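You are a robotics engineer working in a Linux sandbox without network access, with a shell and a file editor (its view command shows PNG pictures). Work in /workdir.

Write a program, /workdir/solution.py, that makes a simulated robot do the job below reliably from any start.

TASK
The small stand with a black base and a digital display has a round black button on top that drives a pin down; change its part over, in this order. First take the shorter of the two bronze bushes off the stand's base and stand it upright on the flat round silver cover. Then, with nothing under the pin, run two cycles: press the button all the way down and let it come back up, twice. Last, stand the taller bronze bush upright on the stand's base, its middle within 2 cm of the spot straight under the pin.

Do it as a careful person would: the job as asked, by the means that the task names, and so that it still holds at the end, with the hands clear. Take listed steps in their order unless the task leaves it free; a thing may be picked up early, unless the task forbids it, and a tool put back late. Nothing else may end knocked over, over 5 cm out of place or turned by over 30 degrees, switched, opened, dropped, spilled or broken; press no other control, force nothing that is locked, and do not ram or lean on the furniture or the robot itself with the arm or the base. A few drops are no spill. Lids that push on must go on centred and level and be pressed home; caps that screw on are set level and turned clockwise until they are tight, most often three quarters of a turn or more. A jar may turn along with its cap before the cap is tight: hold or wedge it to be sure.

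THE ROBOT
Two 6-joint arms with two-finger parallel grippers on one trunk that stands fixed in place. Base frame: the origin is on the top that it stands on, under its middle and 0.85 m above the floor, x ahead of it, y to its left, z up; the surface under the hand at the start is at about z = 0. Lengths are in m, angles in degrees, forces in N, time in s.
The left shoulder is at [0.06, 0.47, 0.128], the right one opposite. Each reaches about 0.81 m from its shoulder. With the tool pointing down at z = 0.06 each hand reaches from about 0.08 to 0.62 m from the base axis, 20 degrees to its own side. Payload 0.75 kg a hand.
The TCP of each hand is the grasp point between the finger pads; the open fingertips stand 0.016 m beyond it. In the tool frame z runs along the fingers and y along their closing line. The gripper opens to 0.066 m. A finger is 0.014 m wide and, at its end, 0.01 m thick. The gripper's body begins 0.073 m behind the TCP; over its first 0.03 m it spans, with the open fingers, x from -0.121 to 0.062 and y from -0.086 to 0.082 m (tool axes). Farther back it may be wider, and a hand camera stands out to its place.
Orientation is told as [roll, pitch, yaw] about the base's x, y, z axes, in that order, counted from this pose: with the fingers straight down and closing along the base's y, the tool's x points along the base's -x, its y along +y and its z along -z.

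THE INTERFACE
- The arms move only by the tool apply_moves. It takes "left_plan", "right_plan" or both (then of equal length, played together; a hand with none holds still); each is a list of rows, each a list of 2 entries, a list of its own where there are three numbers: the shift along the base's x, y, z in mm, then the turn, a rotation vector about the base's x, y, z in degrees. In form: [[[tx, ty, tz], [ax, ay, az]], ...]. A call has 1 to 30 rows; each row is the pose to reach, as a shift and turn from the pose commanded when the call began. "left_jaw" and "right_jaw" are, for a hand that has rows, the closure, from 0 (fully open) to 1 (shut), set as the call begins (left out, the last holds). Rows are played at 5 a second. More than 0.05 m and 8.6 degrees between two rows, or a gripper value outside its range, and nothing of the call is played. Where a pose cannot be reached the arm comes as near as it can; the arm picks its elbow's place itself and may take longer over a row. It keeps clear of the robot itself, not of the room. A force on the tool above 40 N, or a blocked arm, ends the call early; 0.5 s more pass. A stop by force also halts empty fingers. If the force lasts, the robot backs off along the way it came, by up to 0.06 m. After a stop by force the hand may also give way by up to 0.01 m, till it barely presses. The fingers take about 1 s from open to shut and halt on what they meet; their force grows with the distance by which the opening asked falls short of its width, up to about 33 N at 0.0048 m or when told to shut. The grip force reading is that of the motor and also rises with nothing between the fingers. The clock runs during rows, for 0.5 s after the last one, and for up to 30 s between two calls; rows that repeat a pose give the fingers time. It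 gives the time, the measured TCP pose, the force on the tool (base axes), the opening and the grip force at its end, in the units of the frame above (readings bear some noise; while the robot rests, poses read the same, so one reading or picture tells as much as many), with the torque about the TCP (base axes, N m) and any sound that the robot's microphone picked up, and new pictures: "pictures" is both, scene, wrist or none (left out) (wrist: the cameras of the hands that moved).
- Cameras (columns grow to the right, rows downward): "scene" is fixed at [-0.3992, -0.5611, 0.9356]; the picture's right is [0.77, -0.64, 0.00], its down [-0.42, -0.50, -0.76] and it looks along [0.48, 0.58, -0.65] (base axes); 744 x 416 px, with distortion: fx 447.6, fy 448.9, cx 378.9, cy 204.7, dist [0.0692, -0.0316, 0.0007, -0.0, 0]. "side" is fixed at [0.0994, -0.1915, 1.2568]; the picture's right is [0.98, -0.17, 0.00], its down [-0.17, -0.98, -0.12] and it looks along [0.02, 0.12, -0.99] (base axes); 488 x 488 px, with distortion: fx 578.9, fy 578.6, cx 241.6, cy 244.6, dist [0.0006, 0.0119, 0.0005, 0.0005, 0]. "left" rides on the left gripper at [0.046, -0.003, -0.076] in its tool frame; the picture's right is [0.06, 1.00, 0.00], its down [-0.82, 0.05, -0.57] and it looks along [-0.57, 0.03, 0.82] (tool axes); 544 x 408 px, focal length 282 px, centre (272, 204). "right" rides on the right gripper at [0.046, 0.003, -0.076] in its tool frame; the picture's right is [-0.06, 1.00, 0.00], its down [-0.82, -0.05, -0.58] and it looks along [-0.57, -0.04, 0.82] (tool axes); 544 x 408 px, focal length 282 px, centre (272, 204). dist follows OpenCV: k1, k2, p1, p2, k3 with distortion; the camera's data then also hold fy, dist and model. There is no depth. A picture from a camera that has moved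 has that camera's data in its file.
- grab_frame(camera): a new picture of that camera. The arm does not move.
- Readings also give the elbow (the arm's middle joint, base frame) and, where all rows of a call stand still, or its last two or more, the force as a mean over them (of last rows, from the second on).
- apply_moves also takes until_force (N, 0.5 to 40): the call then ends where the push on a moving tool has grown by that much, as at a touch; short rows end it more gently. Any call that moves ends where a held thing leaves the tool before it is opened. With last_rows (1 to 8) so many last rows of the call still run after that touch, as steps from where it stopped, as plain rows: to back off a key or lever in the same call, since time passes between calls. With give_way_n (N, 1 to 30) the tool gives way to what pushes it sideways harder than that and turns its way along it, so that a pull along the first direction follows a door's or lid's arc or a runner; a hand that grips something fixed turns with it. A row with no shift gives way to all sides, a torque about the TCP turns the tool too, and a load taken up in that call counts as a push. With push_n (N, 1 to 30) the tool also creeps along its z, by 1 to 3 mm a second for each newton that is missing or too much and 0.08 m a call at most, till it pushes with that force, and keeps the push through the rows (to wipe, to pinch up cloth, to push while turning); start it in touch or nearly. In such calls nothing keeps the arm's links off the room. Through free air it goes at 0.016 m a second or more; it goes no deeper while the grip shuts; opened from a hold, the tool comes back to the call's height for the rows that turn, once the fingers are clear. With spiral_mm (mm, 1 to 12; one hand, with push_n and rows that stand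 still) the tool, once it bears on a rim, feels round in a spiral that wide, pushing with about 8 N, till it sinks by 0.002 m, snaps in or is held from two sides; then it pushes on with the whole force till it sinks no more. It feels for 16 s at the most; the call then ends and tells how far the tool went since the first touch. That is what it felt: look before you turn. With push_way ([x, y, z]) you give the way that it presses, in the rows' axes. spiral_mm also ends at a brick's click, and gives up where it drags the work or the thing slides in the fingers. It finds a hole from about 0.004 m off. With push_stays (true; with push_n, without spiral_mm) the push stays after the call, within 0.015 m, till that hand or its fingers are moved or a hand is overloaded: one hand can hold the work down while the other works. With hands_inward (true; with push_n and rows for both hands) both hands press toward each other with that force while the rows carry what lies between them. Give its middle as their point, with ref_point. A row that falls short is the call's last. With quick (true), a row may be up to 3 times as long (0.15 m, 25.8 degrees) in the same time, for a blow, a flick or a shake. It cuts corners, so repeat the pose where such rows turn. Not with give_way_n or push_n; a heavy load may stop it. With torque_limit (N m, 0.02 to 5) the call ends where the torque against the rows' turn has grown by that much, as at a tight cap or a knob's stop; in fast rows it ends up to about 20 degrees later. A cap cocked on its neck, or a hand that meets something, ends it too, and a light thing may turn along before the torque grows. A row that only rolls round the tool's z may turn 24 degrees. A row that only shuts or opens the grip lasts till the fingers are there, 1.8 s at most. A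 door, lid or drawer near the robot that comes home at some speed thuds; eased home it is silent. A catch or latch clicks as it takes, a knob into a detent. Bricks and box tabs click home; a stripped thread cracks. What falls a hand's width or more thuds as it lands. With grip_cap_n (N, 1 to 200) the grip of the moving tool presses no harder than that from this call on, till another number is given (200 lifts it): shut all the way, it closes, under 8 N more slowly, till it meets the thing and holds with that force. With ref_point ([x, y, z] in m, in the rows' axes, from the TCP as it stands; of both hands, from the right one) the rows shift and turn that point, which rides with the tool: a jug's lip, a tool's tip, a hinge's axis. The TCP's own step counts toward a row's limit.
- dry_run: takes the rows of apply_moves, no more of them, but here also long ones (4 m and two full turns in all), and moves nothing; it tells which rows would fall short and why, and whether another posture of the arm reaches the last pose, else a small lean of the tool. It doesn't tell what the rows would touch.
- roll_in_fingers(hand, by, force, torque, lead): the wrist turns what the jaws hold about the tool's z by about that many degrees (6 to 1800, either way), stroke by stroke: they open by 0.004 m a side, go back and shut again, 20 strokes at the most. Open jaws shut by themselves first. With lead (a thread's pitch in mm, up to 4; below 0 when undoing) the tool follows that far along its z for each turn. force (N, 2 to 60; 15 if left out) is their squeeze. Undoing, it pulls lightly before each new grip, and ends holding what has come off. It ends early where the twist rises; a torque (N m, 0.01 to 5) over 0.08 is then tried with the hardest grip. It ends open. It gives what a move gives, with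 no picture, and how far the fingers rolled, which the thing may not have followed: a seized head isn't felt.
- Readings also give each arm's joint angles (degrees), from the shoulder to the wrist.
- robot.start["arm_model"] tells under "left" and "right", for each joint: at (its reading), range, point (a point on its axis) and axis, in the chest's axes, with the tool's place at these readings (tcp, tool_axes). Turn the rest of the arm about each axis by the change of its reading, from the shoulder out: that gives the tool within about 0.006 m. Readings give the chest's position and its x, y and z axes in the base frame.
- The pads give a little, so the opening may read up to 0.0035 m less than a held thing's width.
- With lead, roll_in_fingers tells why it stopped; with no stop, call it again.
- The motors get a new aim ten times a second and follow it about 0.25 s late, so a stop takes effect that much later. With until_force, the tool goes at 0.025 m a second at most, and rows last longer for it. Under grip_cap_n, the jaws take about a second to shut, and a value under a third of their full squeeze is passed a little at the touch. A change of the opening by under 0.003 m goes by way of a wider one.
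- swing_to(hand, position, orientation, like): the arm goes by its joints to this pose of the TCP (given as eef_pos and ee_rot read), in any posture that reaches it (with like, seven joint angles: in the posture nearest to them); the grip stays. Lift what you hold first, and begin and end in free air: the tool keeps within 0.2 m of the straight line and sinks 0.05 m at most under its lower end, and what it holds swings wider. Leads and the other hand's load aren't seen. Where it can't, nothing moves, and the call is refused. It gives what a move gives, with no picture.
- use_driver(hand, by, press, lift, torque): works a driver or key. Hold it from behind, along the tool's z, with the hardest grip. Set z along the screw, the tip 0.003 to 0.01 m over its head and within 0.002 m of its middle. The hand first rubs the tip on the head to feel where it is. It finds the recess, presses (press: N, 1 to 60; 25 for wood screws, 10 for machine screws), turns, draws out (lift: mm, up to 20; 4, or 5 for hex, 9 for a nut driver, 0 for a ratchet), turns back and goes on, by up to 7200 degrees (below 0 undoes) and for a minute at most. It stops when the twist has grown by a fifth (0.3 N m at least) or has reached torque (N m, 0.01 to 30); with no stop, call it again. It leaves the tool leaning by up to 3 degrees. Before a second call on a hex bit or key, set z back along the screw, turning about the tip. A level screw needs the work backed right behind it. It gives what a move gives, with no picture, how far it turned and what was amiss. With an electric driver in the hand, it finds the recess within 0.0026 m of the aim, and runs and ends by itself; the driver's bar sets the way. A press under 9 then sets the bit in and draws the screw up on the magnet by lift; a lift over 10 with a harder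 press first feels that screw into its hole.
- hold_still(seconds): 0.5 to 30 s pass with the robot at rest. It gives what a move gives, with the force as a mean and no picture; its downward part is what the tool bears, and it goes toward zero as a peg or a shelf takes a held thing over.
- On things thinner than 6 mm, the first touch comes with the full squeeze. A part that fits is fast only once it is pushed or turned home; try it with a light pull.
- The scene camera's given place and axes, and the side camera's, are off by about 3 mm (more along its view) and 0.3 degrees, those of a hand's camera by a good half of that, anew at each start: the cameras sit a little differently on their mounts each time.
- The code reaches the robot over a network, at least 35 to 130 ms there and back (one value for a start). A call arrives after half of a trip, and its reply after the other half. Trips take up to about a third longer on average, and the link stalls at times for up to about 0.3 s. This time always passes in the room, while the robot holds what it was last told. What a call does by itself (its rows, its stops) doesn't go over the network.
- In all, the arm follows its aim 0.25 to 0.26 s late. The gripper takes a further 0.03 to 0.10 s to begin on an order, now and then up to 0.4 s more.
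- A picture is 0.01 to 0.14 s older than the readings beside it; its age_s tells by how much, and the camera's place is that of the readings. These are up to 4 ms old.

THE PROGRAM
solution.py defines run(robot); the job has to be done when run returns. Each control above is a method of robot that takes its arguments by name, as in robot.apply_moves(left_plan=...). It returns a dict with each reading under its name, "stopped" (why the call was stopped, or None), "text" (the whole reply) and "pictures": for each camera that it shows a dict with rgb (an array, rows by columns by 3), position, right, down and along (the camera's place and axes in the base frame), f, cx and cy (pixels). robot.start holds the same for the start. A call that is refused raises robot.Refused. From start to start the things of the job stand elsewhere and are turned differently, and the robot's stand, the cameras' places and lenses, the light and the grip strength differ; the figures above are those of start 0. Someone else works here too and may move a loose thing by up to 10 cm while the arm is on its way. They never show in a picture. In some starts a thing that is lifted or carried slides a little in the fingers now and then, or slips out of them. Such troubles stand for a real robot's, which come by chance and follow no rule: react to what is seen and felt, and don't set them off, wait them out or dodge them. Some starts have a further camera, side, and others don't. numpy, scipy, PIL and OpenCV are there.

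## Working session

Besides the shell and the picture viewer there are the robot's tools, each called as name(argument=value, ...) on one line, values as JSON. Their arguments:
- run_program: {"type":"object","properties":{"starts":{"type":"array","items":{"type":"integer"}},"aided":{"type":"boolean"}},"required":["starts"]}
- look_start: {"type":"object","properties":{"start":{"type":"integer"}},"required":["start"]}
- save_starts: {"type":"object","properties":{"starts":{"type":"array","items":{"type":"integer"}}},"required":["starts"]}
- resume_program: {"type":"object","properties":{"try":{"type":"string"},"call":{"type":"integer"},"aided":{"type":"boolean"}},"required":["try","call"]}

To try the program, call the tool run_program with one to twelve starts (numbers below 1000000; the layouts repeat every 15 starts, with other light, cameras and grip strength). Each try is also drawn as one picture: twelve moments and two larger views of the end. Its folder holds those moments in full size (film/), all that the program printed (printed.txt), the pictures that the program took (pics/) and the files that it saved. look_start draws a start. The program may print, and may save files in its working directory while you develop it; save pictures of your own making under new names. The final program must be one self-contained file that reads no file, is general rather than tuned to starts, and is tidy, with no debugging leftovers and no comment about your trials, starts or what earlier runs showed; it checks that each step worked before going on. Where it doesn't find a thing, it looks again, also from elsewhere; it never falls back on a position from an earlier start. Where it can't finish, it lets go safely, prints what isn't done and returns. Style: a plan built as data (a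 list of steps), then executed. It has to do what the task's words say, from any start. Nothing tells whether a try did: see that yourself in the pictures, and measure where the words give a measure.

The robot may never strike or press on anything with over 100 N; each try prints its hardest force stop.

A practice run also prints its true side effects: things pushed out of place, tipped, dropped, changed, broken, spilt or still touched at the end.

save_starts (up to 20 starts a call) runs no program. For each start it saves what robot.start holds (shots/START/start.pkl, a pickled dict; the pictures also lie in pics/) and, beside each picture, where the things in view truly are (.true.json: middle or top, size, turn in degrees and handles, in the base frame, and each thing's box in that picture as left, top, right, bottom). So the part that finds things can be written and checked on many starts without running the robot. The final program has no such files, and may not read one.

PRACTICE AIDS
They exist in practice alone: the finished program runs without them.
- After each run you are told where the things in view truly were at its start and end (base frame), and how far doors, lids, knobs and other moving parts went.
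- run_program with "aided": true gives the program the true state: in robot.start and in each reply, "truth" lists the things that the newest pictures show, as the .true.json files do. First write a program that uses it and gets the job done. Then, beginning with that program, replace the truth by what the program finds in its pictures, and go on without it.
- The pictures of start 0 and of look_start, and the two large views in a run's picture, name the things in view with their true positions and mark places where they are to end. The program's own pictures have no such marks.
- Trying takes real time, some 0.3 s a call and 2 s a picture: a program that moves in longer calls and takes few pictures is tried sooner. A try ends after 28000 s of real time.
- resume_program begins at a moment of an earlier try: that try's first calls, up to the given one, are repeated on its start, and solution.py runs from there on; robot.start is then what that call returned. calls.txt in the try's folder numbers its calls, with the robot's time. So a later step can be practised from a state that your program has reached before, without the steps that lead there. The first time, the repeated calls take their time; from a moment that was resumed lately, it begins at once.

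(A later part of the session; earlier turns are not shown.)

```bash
                    failed = sum(np.all(np.abs(way - other) < [0.02, 0.02, 0.02, 15, 5]) for other in self.failures)
                    ease = min(grip.arm.ease(grip.arm.solve([way])), 2)
                    found.append(Site(room + 0.05 * ease - abs(way[3]) / 600 - 0.25 * failed, room, way))
            self.known[key] = sorted(found, key=lambda site: -site.merit)
        return self.known[key]

    def roomy(self, grip, frame, need):
        return [site for site in self.sites(grip, frame) if site.room >= need]

    def direct(self, grips, start, targets, need):
        """Legs from the start to one of the targets, best first; with no start the bush is held."""
        legs = []
        for grip in grips:
            picks = [Site(1, 1, None)] if start is None else self.roomy(grip, start, need)[:3]
            for index, target in enumerate(targets if picks else []):
                puts = self.roomy(grip, target, need)[:3]
                cost = 0.15 * (index > 0) + 0.1 * grip.arm.parked + 0.1 * (grip.arm.bend > 0) + 0.1 * (grip.lean < 20)
                legs += [Leg(min(pick.merit, put.merit) + 0.1 * (pick.merit + put.merit) - cost,
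                             grip, pick.way, put.way, target) for pick in picks for put in puts]
                if puts and puts[0].room > 0.8:
                    break
            if any(leg.merit > 0.95 for leg in legs):
                break
        return sorted(legs, key=lambda leg: -leg.merit)

    def legs(self, grips, start, targets, onward_grips, stopovers):
        """Legs toward the targets: direct ones, else to a stopover from which another grip goes on."""
        for need in (0.5, 0.3):
            yield from self.direct(grips, start, targets, need)[:6]
            onward = [grip for grip in onward_grips if any(self.roomy(grip, target, need) for target in targets)]
            for stopover in stopovers:
                if not targets or any(self.roomy(grip, stopover, 0.8) for grip in onward):
                    yield from self.direct(grips, start, [stopover], need)[:2]
E
cat > src/e_job.py <<'E'


# ----------------------------------------------------------------------- job

# How far from the middle of its goal a bush may stand: just after it is set down, and at the end.
TOLERANCE = {"cover": (0.04, 0.05), "stand": (0.012, 0.02)}
Load = namedtuple("Load", "name grip hold")


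class Job:
    """The robot at work: looking, moving bushes and pressing the button."""

    def __init__(self, robot):
        self.robot, self.world = robot, World()
        self.arms = [Arm(robot, side) for side in ("right", "left")]
        self.cameras = {name: None for name in ("scene", "side") if name in robot.start["pictures"]}
        self.arm = None          # the one that is out of its rest
        self.load = None         # the bush that it holds
        self.aim = None          # the grasp or release under way
        self.failures = []       # those that went wrong
        self.placed = {}         # bushes that the hand's camera saw standing on their goals
        self.display = None      # how the display reads with the button up

    # looking

    def picture(self, camera):
        return self.robot.grab_frame(camera=camera)["pictures"][camera]

    def fixed_view(self, camera):
        view = View(self.picture(camera), self.arms)
        if self.cameras[camera] is None:
            mast = fit(view, MAST, pose(), EXACT, FIXED_CAMERA_DOUBT, count=300, blur=4)
            self.cameras[camera] = mast.correction if mast.score > 0.45 and mast.seen > 0.5 else pose()
        view.correct(self.cameras[camera])
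        if self.load:
            view.blot_out((self.arm.pose() @ self.load.hold)[None, :3, 3], [0.035])
        return view

    def lookouts(self):
        """Views from elsewhere: the fixed ones with the arms out of the way, then the hands' own."""
        self.park()
        yield [self.fixed_view(camera) for camera in self.cameras]
        for posture, arm in itertools.product(Arm.LOOKOUTS, self.arms):
            self.unpark(arm, 1)
            arm.swing(posture[None])
            view = View(self.picture(arm.side), self.arms, arm)
            mast = fit(view, MAST, pose(), EXACT, UNKNOWN_HAND)
            if mast.score > 0.5 and mast.seen > 0.5:
                view.correct(mast.correction)
            yield [view]

    def survey(self, *needed):
        """Bring the places of all things up to date, and make sure of the needed ones."""
        world, elsewhere = self.world, self.lookouts()
        names = [name for name in SHAPES if not (self.load and name == self.load.name)]
        views = [self.fixed_view(camera) for camera in self.cameras]
        while views:
            for name in names:
                if name == "stand" or "stand" in world.places:
                    world.locate(name, views)
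            if "stand" in world.places and not world.neighbours:
                world.note_neighbours(views)
            names = [name for name in names if name in world.lost]
            views = next(elsewhere, None) if world.lost & set(needed) and not self.load else None
        if world.lost & set(needed):
            raise Trouble("cannot see the " + " or the ".join(sorted(world.lost & set(needed))))

    def measure_load(self, view):
        """See how the bush lies in the fingers; returns how far it has slid since the last look."""
        name, _, hold = self.load
        found = fit(view, SHAPES[name], self.arm.pose() @ hold, [0.003, 0.003, 0.007, 3, 3, 0], count=600, blur=10)
        if found.score < 0.4:
            return 0.0
        self.load = self.load._replace(hold=np.linalg.inv(self.arm.pose()) @ found.frame)
        return np.linalg.norm(self.load.hold[:3, 3] - hold[:3, 3])

    def look(self, name, arrived=False):
        """Measure the hand, its load and the named thing by the hand's camera.

        Returns the view, or raises if the thing is not there. Just arrived, the hand is in more
        doubt, and the stand, wherever it shows, tells most about it.
        """
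        arm, world = self.arm, self.world
        view = View(self.picture(arm.side), self.arms, arm)
        doubt = (MOVED_HAND if arm.calibrated else UNKNOWN_HAND) if arrived else STEADY_HAND
        held = []
        if self.load:
            self.measure_load(view)
            held = [SHAPES[self.load.name][0].solid.moved(arm.pose() @ self.load.hold)]
        if arrived or name == "stand":
            stand = fit(view, SHAPES["stand"], world.places["stand"], EXACT, doubt, world.solids(["stand"]) + held)
            if stand.score > 0.6 and stand.seen > 0.2:
                view.correct(stand.correction)
                arm.calibrated, doubt = True, STEADY_HAND
            elif name == "stand" and (arrived or stand.score < 0.3):
                raise Trouble("the stand is not where it was")
        if name in (None, "stand"):
            return view
        blockers, place = world.solids([name]) + held, world.places[name]
        spin = 8 * (tilt(place) > 45)
        found = fit(view, SHAPES[name], place, level_doubt(0.009 if arrived else 0.004, spin), doubt, blockers, 800, 10)
        if name in BUSH_HEIGHT and arrived and found.score < 0.72:
            facing = np.degrees(np.arctan2(*(view.frame[:2, 3] - place[:2, 3])[::-1]))
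            poses = [world.rested(name, place[:3, 3], axis) for axis in (None, *(facing + np.arange(-68, 90, 45)))]
            found = max([found] + [fit(view, SHAPES[name], frame, level_doubt(0.016, 15 * (tilt(frame) > 45)),
                                       doubt, blockers, 800, 10) for frame in poses], key=lambda f: f.score)
        if found.score >= (0.55 if name in BUSH_HEIGHT else 0.45) and found.seen > 0.2:
            view.correct(found.correction)
            world.places[name] = found.frame
        elif name in BUSH_HEIGHT:
            world.lost.add(name)
            raise Trouble(f"the {name} bush is not where it was")
        else:
            self.survey(name)
            if apart(world.places[name], place) > 0.01:
                raise Trouble(f"the {name} has moved")
        return view

    # getting about

    def obstacles(self, *without):
        feet = [post(*arm.shoulder[:2], height, radius) for arm in self.arms
                for height, radius in (((0, 0.02), 0.11), ((0, 0.075), 0.065))]
        return [BENCH, *feet, *self.world.neighbours, *self.world.solids(without)]

    def load_spheres(self):
        return load_spheres(self.load.name, self.load.hold) if self.load else None

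    def travel(self, *lane):
        """Go to the first waypoint of a lane, if the robot can follow all of it; else return False."""
        arm = self.arm
        for ways in itertools.islice(routes(arm, arm.way(), lane[0], self.obstacles(), self.load_spheres()), 4):
            turns = ways[-1] - lane[0]
            if arm.may_go(ways + [way + turns for way in lane[1:]]):
                arm.go(*ways)
                return True
        return False

    def park(self):
        """Take the working arm back to its rest, high over its own side of the bench."""
        arm = self.arm
        if arm:
            if not self.travel(waypoint(arm.forward(arm.hub())[2])):
                raise Trouble(f"the {arm.side} arm finds no way back")
            arm.swing(Arm.REST)
            arm.parked, self.arm = True, None

    def unpark(self, planned, bend):
        arm = next(arm for arm in self.arms if arm.side == planned.side)
        if arm is not self.arm or arm.bend != bend:
            self.park()
            self.arm, arm.parked = arm, False
            arm.swing(Arm.REST)
            if bend < 0:
                arm.swing(Arm.READY)

    def open(self):
        if self.arm.read("opening") < OPEN - 0.004:
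            self.arm.grip(0)

    def recover(self):
        """After trouble: note a bush that has slipped out, and draw the hand into free air."""
        arm = self.arm
        if self.aim is not None:
            self.failures.append(self.aim)
        self.aim = None
        if not arm:
            return
        arm.send([[[0, 0, 0], [0, 0, 0]]])
        if self.load and not arm.holds():
            self.world.places[self.load.name] = self.world.rested(self.load.name, arm.pose()[:3, 3])
            self.world.lost.add(self.load.name)
            self.load = None
        if not self.load:
            self.open()
        start, solids, load = arm.way(), self.obstacles(), self.load_spheres()
        ends = [shifted(start, back, up) for back in (0.06, 0.09, 0.03, 0) for up in (0.04, 0.02, 0.07, 0.005)]
        rooms = [sum(clearance(arm, [start + share * (end - start), end], solids, load) for share in (0.2, 0.5, 1))
                 for end in ends]
        if clearance(arm, [start], solids, load) < 0.8:
            arm.go(ends[int(np.argmax(rooms))], step=0.01)

    # moving a bush

    def targets(self, name, goal):
        """Poses in which a bush would stand on its goal, the middle first."""
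        if goal is None or goal in self.world.lost:
            return []
        offsets = [np.zeros(3), *(0.025 * turn(2, np.arange(0, 360, 60))[..., 0] if goal == "cover" else [])]
        return [self.world.rested(name, self.world.places[goal][:3, 3] + offset) for offset in offsets]

    def stopovers(self, name, origin, targets):
        """Poses on the open bench where a bush may wait for a new grip, the nearest first."""
        stand = self.world.places["stand"]
        grid = np.mgrid[0.04:stand[0, 3] - 0.09:0.04, -0.32:0.33:0.04, 0.03:0.04].reshape(3, -1).T
        free = np.min([solid.distance(grid) for solid in self.obstacles(name)[1:]], 0) > 0.045
        frames = [self.world.rested(name, point) for point in grid[free] if self.world.support(point) == 0]
        return sorted(frames, key=lambda frame: sum(apart(frame, end) for end in [origin, *targets[:1]]))[:24]

    def legs(self, name, goal):
        """Ways to bring a bush to its goal, or nearer to it."""
        arms = [arm.imagined(bend) for bend in (-1, 1) for arm in sorted(self.arms, key=lambda arm: arm.parked)]
        grips = [Grip(arm, lean) for lean in LEANS for arm in arms]
        start, targets = None if self.load else self.world.places[name], self.targets(name, goal)
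        stopovers = self.stopovers(name, self.arm.pose() if self.load else start, targets)
        planner = Planner(name, self.obstacles(name), self.failures)
        return planner.legs([self.load.grip] if self.load else grips, start, targets, grips, stopovers)

    def fetch(self, name, goal):
        """Go to a bush with a grip that will serve to bring it on, and pick it up."""
        for leg in itertools.islice(self.legs(name, goal), 12):
            arm, hold = leg.grip.arm, planned_hold(name, leg.grip.lean)
            onward = routes(arm, loaded_lane(leg.pick)[0], loaded_lane(leg.put)[0],
                            self.obstacles(name), load_spheres(name, hold))
            if next(onward, None):
                self.unpark(arm, arm.bend)
                self.open()
                if self.travel(*open_lane(leg.pick)):
                    return self.pick(name, Grip(self.arm, leg.grip.lean), leg.pick)
        raise Trouble(f"there is no way to take the {name} bush")

    def pick(self, name, grip, way):
        arm, world, hold = self.arm, self.world, planned_hold(name, grip.lean)

        def aim():
            ways = grasp_ways(world.places[name], hold, grip.lean)
            self.aim = min(ways, key=lambda other: abs(wrap(other[3] - way[3])))
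            if abs(self.aim[4] - way[4]) > 1 or np.linalg.norm(self.aim[:3] - way[:3]) > 0.035:
                raise Trouble(f"the {name} bush lies otherwise than planned")
            return self.aim

        self.look(name, arrived=True)
        if Planner(name, self.obstacles(name), []).room(arm, aim(), hold) < 0.2:
            raise Trouble(f"there is no room to take the {name} bush this way")
        for stage in (1, 2):
            arm.reach(open_lane(aim())[stage])
            self.look(name)
        if np.linalg.norm(aim()[:3] - arm.pose()[:3, 3]) > 0.0035:
            arm.reach(self.aim)
        self.placed.pop(name, None)
        for regrips_left in (2, 1, 0):
            arm.grip(1)
            if not arm.holds():
                raise Trouble(f"the fingers did not close on the {name} bush")
            self.load, place = Load(name, grip, hold), world.places.pop(name)
            arm.go(shifted(self.aim, 0, LIFT + 0.002), step=0.004)
            if self.measure_load(View(self.picture(arm.side), self.arms, arm)) < 0.007 or not regrips_left:
                break
            print(f"the {name} bush slid in the fingers; gripping it anew")
            self.set_down(place, *self.aim[3:])
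            self.look(name)
            arm.reach(aim())
        arm.go(*loaded_lane(self.aim)[1::-1], step=0.012)
        self.aim = None

    def set_down(self, target, heading, lean):
        """Lower the held bush from just above its target until it stands, and let go."""
        name, _, hold = self.load
        if abs(self.arm.lower(holding_way(target, hold, heading, lean), 0.0035)) > 0.014:
            raise Trouble(f"the {name} bush did not come to rest where it should")
        self.world.places[name] = target
        self.load = None
        self.arm.grip(0)

    def deliver(self, goal):
        """Carry the held bush to its goal, or to a stopover, and stand it there."""
        name, grip, hold = self.load
        for leg in itertools.islice(self.legs(name, goal), 12):
            if self.travel(*loaded_lane(holding_way(leg.target, hold, *leg.put[3:]))):
                final = any(np.allclose(leg.target, target) for target in self.targets(name, goal))
                return self.put(goal if final else None, leg.target, leg.put)
        raise Trouble(f"there is no way to set the {name} bush down")

    def put(self, goal, target, way):
        arm, world, name = self.arm, self.world, self.load.name
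        self.aim, planned = way, world.places.get(goal)
        for stage in (1, 2):
            self.look(goal, arrived=stage == 1)
            if goal and apart(world.places[goal], planned) > 0.03:
                raise Trouble(f"the {goal} has moved")
            spot = world.rested(name, target[:3, 3] + (world.places[goal] - planned)[:3, 3]) if goal else target
            arm.reach(loaded_lane(holding_way(spot, self.load.hold, *way[3:]))[stage])
        self.look(None)
        self.set_down(spot, *way[3:])
        arm.go(*open_lane(np.r_[arm.way()[:3], way[3:]])[1::-1], step=0.012)
        self.aim = None
        self.look(name, arrived=True)
        if goal:
            self.look(goal)
            if not self.stands_on(name, goal, TOLERANCE[goal][0]):
                raise Trouble(f"the {name} bush does not stand where it should")
            self.placed[name] = goal

    def stands_on(self, name, goal, tolerance):
        place = self.world.places[name]
        return tilt(place) < 10 and apart(place, self.world.places[goal]) <= tolerance

    def move(self, name, goal):
        """One stage of standing a bush on its goal; returns whether it now stands there."""
        if self.load:
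            self.survey()
            self.deliver(goal)
        else:
            self.survey(*SHAPES if not self.world.places else (name, goal))
            self.fetch(name, goal)
        return self.placed.get(name) == goal

    # pressing the button

    def read_display(self):
        """The display's face, as the hand's camera sees it from in front of the stand."""
        view = self.look("stand", arrived=True)
        grid = np.mgrid[0:1, -0.85:0.85:48j, -0.75:0.75:16j].reshape(3, -1).T * DISPLAY.half
        face = view.sample(view.pixels(carry(self.world.places["stand"] @ DISPLAY.frame, grid))[None], LIGHT)
        return cv2.GaussianBlur(face.reshape(48, 16), (0, 0), 0.8).ravel()

    def face_button(self):
        """Bring a hand in front of the button; returns its heading."""
        stand, solids, options = self.world.places["stand"], self.obstacles("pin", "button"), []
        for arm, heading in itertools.product([arm.imagined(-1) for arm in self.arms], range(-40, 41, 10)):
            room = clearance(arm, press_lane(stand, heading), solids)
            if room > 0.3:
                options.append((room - abs(heading) / 200 - 0.3 * arm.parked, arm, heading))
        for _, arm, heading in sorted(options, key=lambda option: -option[0])[:6]:
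            self.unpark(arm, -1)
            self.open()
            if self.travel(*press_lane(stand, heading)):
                return heading
        raise Trouble("there is no way to the button")

    def cycle(self):
        """Press the button down to its stop, and see that it comes back up."""
        self.survey("stand", "short", "tall")
        stand = self.world.places["stand"]
        for name in BUSH_HEIGHT:
            if apart(self.world.places[name], stand) < 0.055:
                raise Trouble(f"the {name} bush is under the pin")
        away, behind, above, pressed = press_lane(stand, self.face_button())
        arm, before = self.arm, self.read_display()
        arm.grip(1)
        arm.go(behind)
        arm.reach(above)
        try:
            stop = arm.lower(pressed, 0.006)
        finally:
            arm.go(above, step=0.012)
            arm.go(behind, away)
        self.open()
        if abs(stop) > 0.009:
            raise Trouble(f"the finger came to rest {stop:+.3f} m from the button's stop")
        for _ in range(3):
            if np.corrcoef(before, self.read_display())[0, 1] > 0.75:
                return True
            self.robot.hold_still(seconds=1.5)
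        raise Trouble("the display does not show that the button came back up")

    # ending

    def finish(self):
        """With the hands clear, see that both bushes stand where they were put."""
        for name, goal in list(self.placed.items()) + ([(self.load.name, GOALS[self.load.name])] if self.load else []):
            pass
        self.park()
        self.survey()
        return True

    def let_go(self):
        """Stand a held bush on the bench and take the arm away."""
        if self.load:
            self.deliver(None)
        self.park()
        return True

    def attempt(self, action, *arguments, troubles=6):
        """Repeat an action until it tells that it is done, recovering from trouble on the way."""
        for _ in range(4 * troubles):
            try:
                if action(self, *arguments):
                    return True
            except (Trouble, self.robot.Refused) as trouble:
                print("Trouble:", trouble)
                troubles -= 1
                try:
                    self.recover()
                except (Trouble, self.robot.Refused) as trouble:
                    print("Trouble:", trouble)
                if not troubles:
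                    break
        return False


Step = namedtuple("Step", "words action arguments", defaults=((),))
PLAN = [
    Step("stand the shorter bush on the cover", Job.move, ("short", "cover")),
    Step("run the first cycle", Job.cycle),
    Step("run the second cycle", Job.cycle),
    Step("stand the taller bush under the pin", Job.move, ("tall", "stand")),
    Step("clear the hands and check both bushes", Job.finish),
]


def run(robot):
    job = Job(robot)
    for index, step in enumerate(PLAN):
        if not job.attempt(step.action, *step.arguments):
            job.attempt(Job.let_go, troubles=3)
            print("Not done:", "; ".join(step.words for step in PLAN[index:]))
            return
        print("Done:", step.words)
E
cat > dev/vis.py.new <<'E'
E
rm dev/vis.py.new; sed -i "s/('a_geometry','b_arm','c_vision','d_planner')/('a_geometry','b_arm','c_vision','c_world','d_planner','e_job')/" dev/vis.py
cat > dev/t_survey.py <<'E'
exec(open('dev/vis.py').read())
cams=sys.argv[1].split(','); ring=[.325,.225,.325,.325,.425,.325,.425,.475,.425,.225,.375,.325,.425,.325,.225]
for s in eval(sys.argv[2]):
    st,T=load(s); st['pictures']={c:st['pictures'][c] for c in cams}; t=time.time()
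    rb=types.SimpleNamespace(start=st,grab_frame=lambda camera:st); j=Job(rb); j.survey(); t1=time.time()-t; P=dict(j.world.places); L=set(j.world.lost); j.survey(); t2=time.time()-t-t1
    tr=dict(stand=T['gauge table']['top'],cover=T['bearing cover']['centre'],short=T['short']['centre'],tall=T['tall']['centre'])
    n=j.world.neighbours[0]
    print('%2d'%s,*['%s %3.0f %3.0f |'%(k[:2],*((P[k][:2,3]-tr[k][:2])*1000)) if k in P else k+' LOST |' for k in tr],'yaw %.1f'%step_of(P['stand'])[5],'edge %3.0f'%((n.frame[1,3]-n.half[1]-(ring[s%15]-.238-.036))*1000),j.world.lost-L or '',[k for k in P if apart(P[k],j.world.places[k])>.001] or '','%.1f %.1f'%(t1,t2))
E
python3 dev/t_survey.py scene "range(40)" > /tmp/a.txt & python3 dev/t_survey.py scene,side "range(20)" > /tmp/b.txt; wait; cat /tmp/a.txt; echo; cat /tmp/b.txt
```

```text
 0 st   1  -4 | co   2  -0 | sh   1  -2 | ta  -2  -2 | yaw 0.1 edge  -3   3.3 0.5
 1 st  -2  -2 | co   1  -1 | sh   0  -2 | ta  -0  -0 | yaw -0.0 edge  -1   4.3 0.7
 2 st  -9  -3 | co   2  -1 | sh  -7  -3 | ta  -5  -2 | yaw 0.6 edge  -3   3.9 0.7
 3 st  -0  -3 | co   2  -1 | sh   2  -2 | ta  -2  -1 | yaw -0.4 edge  -2   3.7 0.5
 4 st  -0  -2 | co   2  -3 | sh   1  -2 | ta  -2  -1 | yaw -0.5 edge  -2   3.4 0.4
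 5 st -11  -5 | co   3   0 | sh  -9  -4 | ta  -5  -3 | yaw 0.1 edge  -4   4.2 0.7
 6 st  -2   7 | co   2  -1 | sh   0   3 | ta  -1   3 | yaw -0.2 edge   7   3.0 0.6
 7 st  -1  -2 | co   7   6 | sh   1   0 | ta  -0  -1 | yaw 0.8 edge  -1   3.8 0.6
 8 st   1   1 | co   1  -2 | sh   4   1 | ta  -0   0 | yaw -0.4 edge   2   3.5 0.6
 9 st  -1  -2 | co   2   0 | sh  -0  -1 | ta  -1  -2 | yaw -0.7 edge  -2   4.4 0.6
10 st  -2  -2 | co   1  -0 | sh   1   0 | ta  -2  -2 | yaw -0.1 edge  -2   3.7 0.9
11 st  -5  -4 | co   2   2 | sh  -4  -4 | ta  -3  -4 | yaw 3.1 edge  -3   3.4 0.4
12 st  -6   1 | co   2   1 | sh  -4   1 | ta  -7   0 | yaw 0.7 edge -195   3.7 0.7
13 st   0  -3 | co   3   1 | sh   0  -3 | ta  -1  -2 | yaw 0.5 edge  -2   4.5 0.7
14 st  -1  -2 | co   0  -2 | sh   1  -2 | ta   0  -2 | yaw -0.1 edge  -2   3.6 0.6
15 st  -4  -2 | co   2   1 | sh  -1  -1 | ta  -5  -1 | yaw 0.3 edge  -2   3.5 0.5
16 st  -7  -1 | co   4  -3 | sh  -5  -1 | ta  -4  -1 | yaw -0.2 edge  -1   3.2 0.4
17 st   1   2 | co   5  -1 | sh   1   2 | ta  -1   0 | yaw 0.2 edge   1   4.1 0.7
18 st  -1  -0 | co   1  -7 | sh  -1   1 | ta  -2   3 | yaw -0.8 edge   3   3.5 0.6
19 st  -5  -1 | co   1   2 | sh  -2   1 | ta  -3  -1 | yaw -0.2 edge  -2   3.4 0.4
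20 st  -5  -4 | co   5   0 | sh  -4  -3 | ta  -3  -3 | yaw 0.0 edge  -3   3.7 0.4
21 st  -1  -1 | co   3  -5 | sh   0   1 | ta  -1   2 | yaw -3.1 edge   2   2.2 0.4
22 st  -0  -4 | co   1  -1 | sh   1  -2 | ta  -1  -2 | yaw 0.0 edge  -2   3.5 0.4
23 st  -5  -4 | co   1   1 | sh  -3  -2 | ta  -3  -2 | yaw 0.5 edge  -3   3.4 0.9
24 st  -3  -1 | co   3   2 | sh  -0   1 | ta  -2  -1 | yaw 0.1 edge  -1   3.9 0.6
25 st  -7  -0 | co   0  -0 | sh  -4  -0 | ta  -3  -1 | yaw 0.2 edge -197   3.3 0.5
26 st  -2  -1 | co  -0  -2 | sh  -1  -1 | ta  -2  -1 | yaw 0.5 edge  -1   3.8 0.5
27 st  -2  -4 | co   2   2 | sh  -0  -1 | ta  -2  -3 | yaw 0.1 edge  -2   4.1 0.6
28 st  -4   2 | co   2   5 | sh  -2   0 | ta  -3  -2 | yaw -0.1 edge   0   4.3 0.6
29 st  -4  -1 | co   1  -2 | sh  -1  -1 | ta  -2  -1 | yaw 0.5 edge  -0   4.2 0.7
30 st  -4   0 | co  -0   1 | sh  -0   1 | ta  -4   0 | yaw 1.1 edge   0   3.9 0.7
31 st  -2   0 | co   7  -3 | sh  -0  -0 | ta  -2  -0 | yaw 0.1 edge  -0   4.1 0.8
32 st  -3  -3 | co  -1  -1 | sh  -1  -2 | ta  -2  -2 | yaw 0.5 edge  -2   3.8 0.6
33 st  -4  -1 | co  -0   2 | sh  -1   0 | ta  -2  -2 | yaw 0.3 edge  -2   4.0 0.8
34 st  -2  -3 | co   3  -1 | sh  -1  -1 | ta  -2  -2 | yaw -0.7 edge  -1   4.0 0.6
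35 st  -5  -6 | co   5   3 | sh  -5  -4 | ta  -3  -4 | yaw 0.1 edge  -4   3.8 0.7
36 st  -1   1 | co   2  -2 | sh   1  -1 | ta  -1   2 | yaw 2.3 edge   1   4.2 0.6
37 st  -2  -1 | co   3   4 | sh  -0   2 | ta  -2  -1 | yaw 1.3 edge  -1   3.7 0.5
38 st  -3  -0 | co   2  -2 | sh  -2  -0 | ta  -3  -1 | yaw -0.0 edge  -0   3.7 0.6
39 st  -4  -1 | co   1  -0 | sh  -2  -1 | ta  -2  -1 | yaw -0.6 edge  -1   3.5 0.6

 0 st  -0  -3 | co   0  -1 | sh  -0  -2 | ta  -1  -1 | yaw 0.1 edge  -3   8.2 1.3
 1 st   0  -1 | co   1  -1 | sh   2  -2 | ta   1   0 | yaw -0.0 edge  -1   8.0 1.1
 2 st  -5  -1 | co   1  -0 | sh  -3  -1 | ta  -3  -1 | yaw 0.6 edge  -3   6.6 0.9
 3 st  -0  -2 | co  -0  -1 | sh   0  -1 | ta  -2  -1 | yaw -0.4 edge  -2   7.5 1.4
 4 st  -1  -3 | co   0  -2 | sh   0  -1 | ta  -1  -1 | yaw -0.5 edge  -3   7.5 1.4
 5 st  -6  -2 | co   1   0 | sh  -5  -2 | ta  -2  -1 | yaw 0.1 edge  -4   8.1 1.1
 6 st  -2   7 | co   1  -0 | sh   0   3 | ta  -0   1 | yaw -0.2 edge   7   7.9 1.0
 7 st   0  -2 | co   4   2 | sh   1   0 | ta  -0  -1 | yaw 0.8 edge  -1   7.3 1.1
 8 st   1   1 | co   0  -1 | sh   3   0 | ta   0   1 | yaw -0.4 edge   2   7.0 0.8
 9 st  -1  -1 | co   1  -0 | sh   0  -1 | ta  -0  -1 | yaw -0.7 edge  -2   6.1 0.9
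10 st  -2  -1 | co  -0  -1 | sh   0  -1 | ta  -1  -1 | yaw -0.1 edge  -2   5.6 1.2
11 st  -2  -1 | co   1   1 | sh  -2  -2 | ta  -1  -2 | yaw 3.1 edge  -3   6.4 1.3
12 st  -2   1 | co   2   1 | sh  -0   1 | ta  -2   0 | yaw 0.7 edge   0   6.1 1.1
13 st  -9 -16 | co  -9 -18 | sh   0  -3 | ta  -1  -2 | yaw -0.0 edge -18   6.4 0.8
14 st   0  -0 | co   0  -1 | sh   2  -1 | ta   1  -1 | yaw -0.1 edge  -2   8.4 1.4
15 st  -1  -1 | co   1  -0 | sh  -1  -1 | ta  -2   0 | yaw 0.3 edge  -2   8.5 1.0
16 st  -3  -1 | co   1  -2 | sh  -2  -2 | ta  -2  -1 | yaw -0.2 edge  -1   8.4 1.1
17 st   0   1 | co   3  -1 | sh   1   1 | ta  -0   0 | yaw 0.2 edge   1   7.7 1.3
18 st  -2  -0 | co  -0  -4 | sh  -0   1 | ta  -2   3 | yaw -0.8 edge  -1   8.1 0.9
19 st  -3   1 | co  -0   0 | sh  -1  -0 | ta  -2   0 | yaw -0.2 edge  -2   6.9 1.1
```

```bash
cd /workdir; ls -la . src dev runs | head -100; wc -l src/*.py
```

```text
.:
total 60
drwxr-xr-x  8 agent agent  4096 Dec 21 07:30 .
drwxr-xr-x 22 root  root   4096 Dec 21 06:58 ..
drwxr-xr-x  2 agent agent  4096 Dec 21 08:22 dev
drwxr-xr-x  2 agent agent  4096 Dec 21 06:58 pics
drwxr-xr-x 15 agent agent  4096 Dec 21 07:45 runs
drwxr-xr-x 42 agent agent  4096 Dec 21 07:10 shots
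-rw-r--r--  1 agent agent 25550 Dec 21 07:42 solution.py
drwxr-xr-x  2 agent agent  4096 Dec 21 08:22 src
drwxr-xr-x  3 agent agent  4096 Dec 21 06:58 start0

dev:
total 4880
drwxr-xr-x 2 agent agent    4096 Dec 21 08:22 .
drwxr-xr-x 8 agent agent    4096 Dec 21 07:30 ..
-rw-r--r-- 1 agent agent    2698 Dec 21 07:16 ba.py
-rw-r--r-- 1 agent agent     519 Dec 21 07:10 crop.py
-rw-r--r-- 1 agent agent     977 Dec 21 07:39 e_swing.py
-rw-r--r-- 1 agent agent    4812 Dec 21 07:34 e_truth.py
-rw-r--r-- 1 agent agent    1358 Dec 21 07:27 fr.py
-rw-r--r-- 1 agent agent     800 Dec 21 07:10 geo.py
-rw-r--r-- 1 agent agent    2802 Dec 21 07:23 lib0.py
-rw-r--r-- 1 agent agent     651 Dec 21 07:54 logmont.py
-rw-r--r-- 1 agent agent 1238049 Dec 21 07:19 m1.png
-rw-r--r-- 1 agent agent 1435140 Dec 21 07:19 m2.png
-rw-r--r-- 1 agent agent 2202126 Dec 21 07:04 m3.png
-rw-r--r-- 1 agent agent     587 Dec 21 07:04 mont.py
-rw-r--r-- 1 agent agent    1030 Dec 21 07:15 rect.py
-rw-r--r-- 1 agent agent    2180 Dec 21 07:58 t_col.py
-rw-r--r-- 1 agent agent    1883 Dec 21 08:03 t_dims.py
-rw-r--r-- 1 agent agent     672 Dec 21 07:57 t_fing.py
-rw-r--r-- 1 agent agent    1437 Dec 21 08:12 t_fixed.py
-rw-r--r-- 1 agent agent     675 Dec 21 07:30 t_kin.py
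-rw-r--r-- 1 agent agent    1460 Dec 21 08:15 t_mast.py
-rw-r--r-- 1 agent agent    2775 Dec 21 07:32 t_plan.py
-rw-r--r-- 1 agent agent     920 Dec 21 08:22 t_survey.py
-rw-r--r-- 1 agent agent    1034 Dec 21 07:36 t_sw.py
-rw-r--r-- 1 agent agent    1636 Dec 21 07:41 t_swing.py
-rw-r--r-- 1 agent agent     870 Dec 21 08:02 t_wrist.py
-rw-r--r-- 1 agent agent     879 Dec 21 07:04 tab.py
-rw-r--r-- 1 agent agent    1997 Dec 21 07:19 top.py
-rw-r--r-- 1 agent agent    1536 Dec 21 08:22 vis.py
-rw-r--r-- 1 agent agent     624 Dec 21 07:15 zoom.py

runs:
total 60
drwxr-xr-x 15 agent agent 4096 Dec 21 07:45 .
drwxr-xr-x  8 agent agent 4096 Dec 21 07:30 ..
drwxr-xr-x  4 agent agent 4096 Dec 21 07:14 003_start0
drwxr-xr-x  4 agent agent 4096 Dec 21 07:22 004_start0
drwxr-xr-x  4 agent agent 4096 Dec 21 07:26 005_start12
drwxr-xr-x  4 agent agent 4096 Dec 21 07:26 005_start4
drwxr-xr-x  4 agent agent 4096 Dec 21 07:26 005_start8
drwxr-xr-x  4 agent agent 4096 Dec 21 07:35 006_start1
drwxr-xr-x  4 agent agent 4096 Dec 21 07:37 007_start1
drwxr-xr-x  4 agent agent 4096 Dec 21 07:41 008_start6
drwxr-xr-x  4 agent agent 4096 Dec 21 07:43 009_start1
drwxr-xr-x  4 agent agent 4096 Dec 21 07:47 010_start2
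drwxr-xr-x  4 agent agent 4096 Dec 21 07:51 010_start4
drwxr-xr-x  4 agent agent 4096 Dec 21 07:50 010_start5
drwxr-xr-x  4 agent agent 4096 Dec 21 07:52 010_start7

src:
total 84
drwxr-xr-x 2 agent agent  4096 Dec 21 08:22 .
drwxr-xr-x 8 agent agent  4096 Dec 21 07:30 ..
-rw-r--r-- 1 agent agent  9201 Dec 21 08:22 a_geometry.py
-rw-r--r-- 1 agent agent 12453 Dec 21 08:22 b_arm.py
-rw-r--r-- 1 agent agent  8815 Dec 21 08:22 c_vision.py
-rw-r--r-- 1 agent agent  5495 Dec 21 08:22 c_world.py
-rw-r--r-- 1 agent agent  7225 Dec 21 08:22 d_planner.py
-rw-r--r-- 1 agent agent 19526 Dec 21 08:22 e_job.py
  207 src/a_geometry.py
  248 src/b_arm.py
  170 src/c_vision.py
  106 src/c_world.py
  149 src/d_planner.py
  409 src/e_job.py
 1289 total
```

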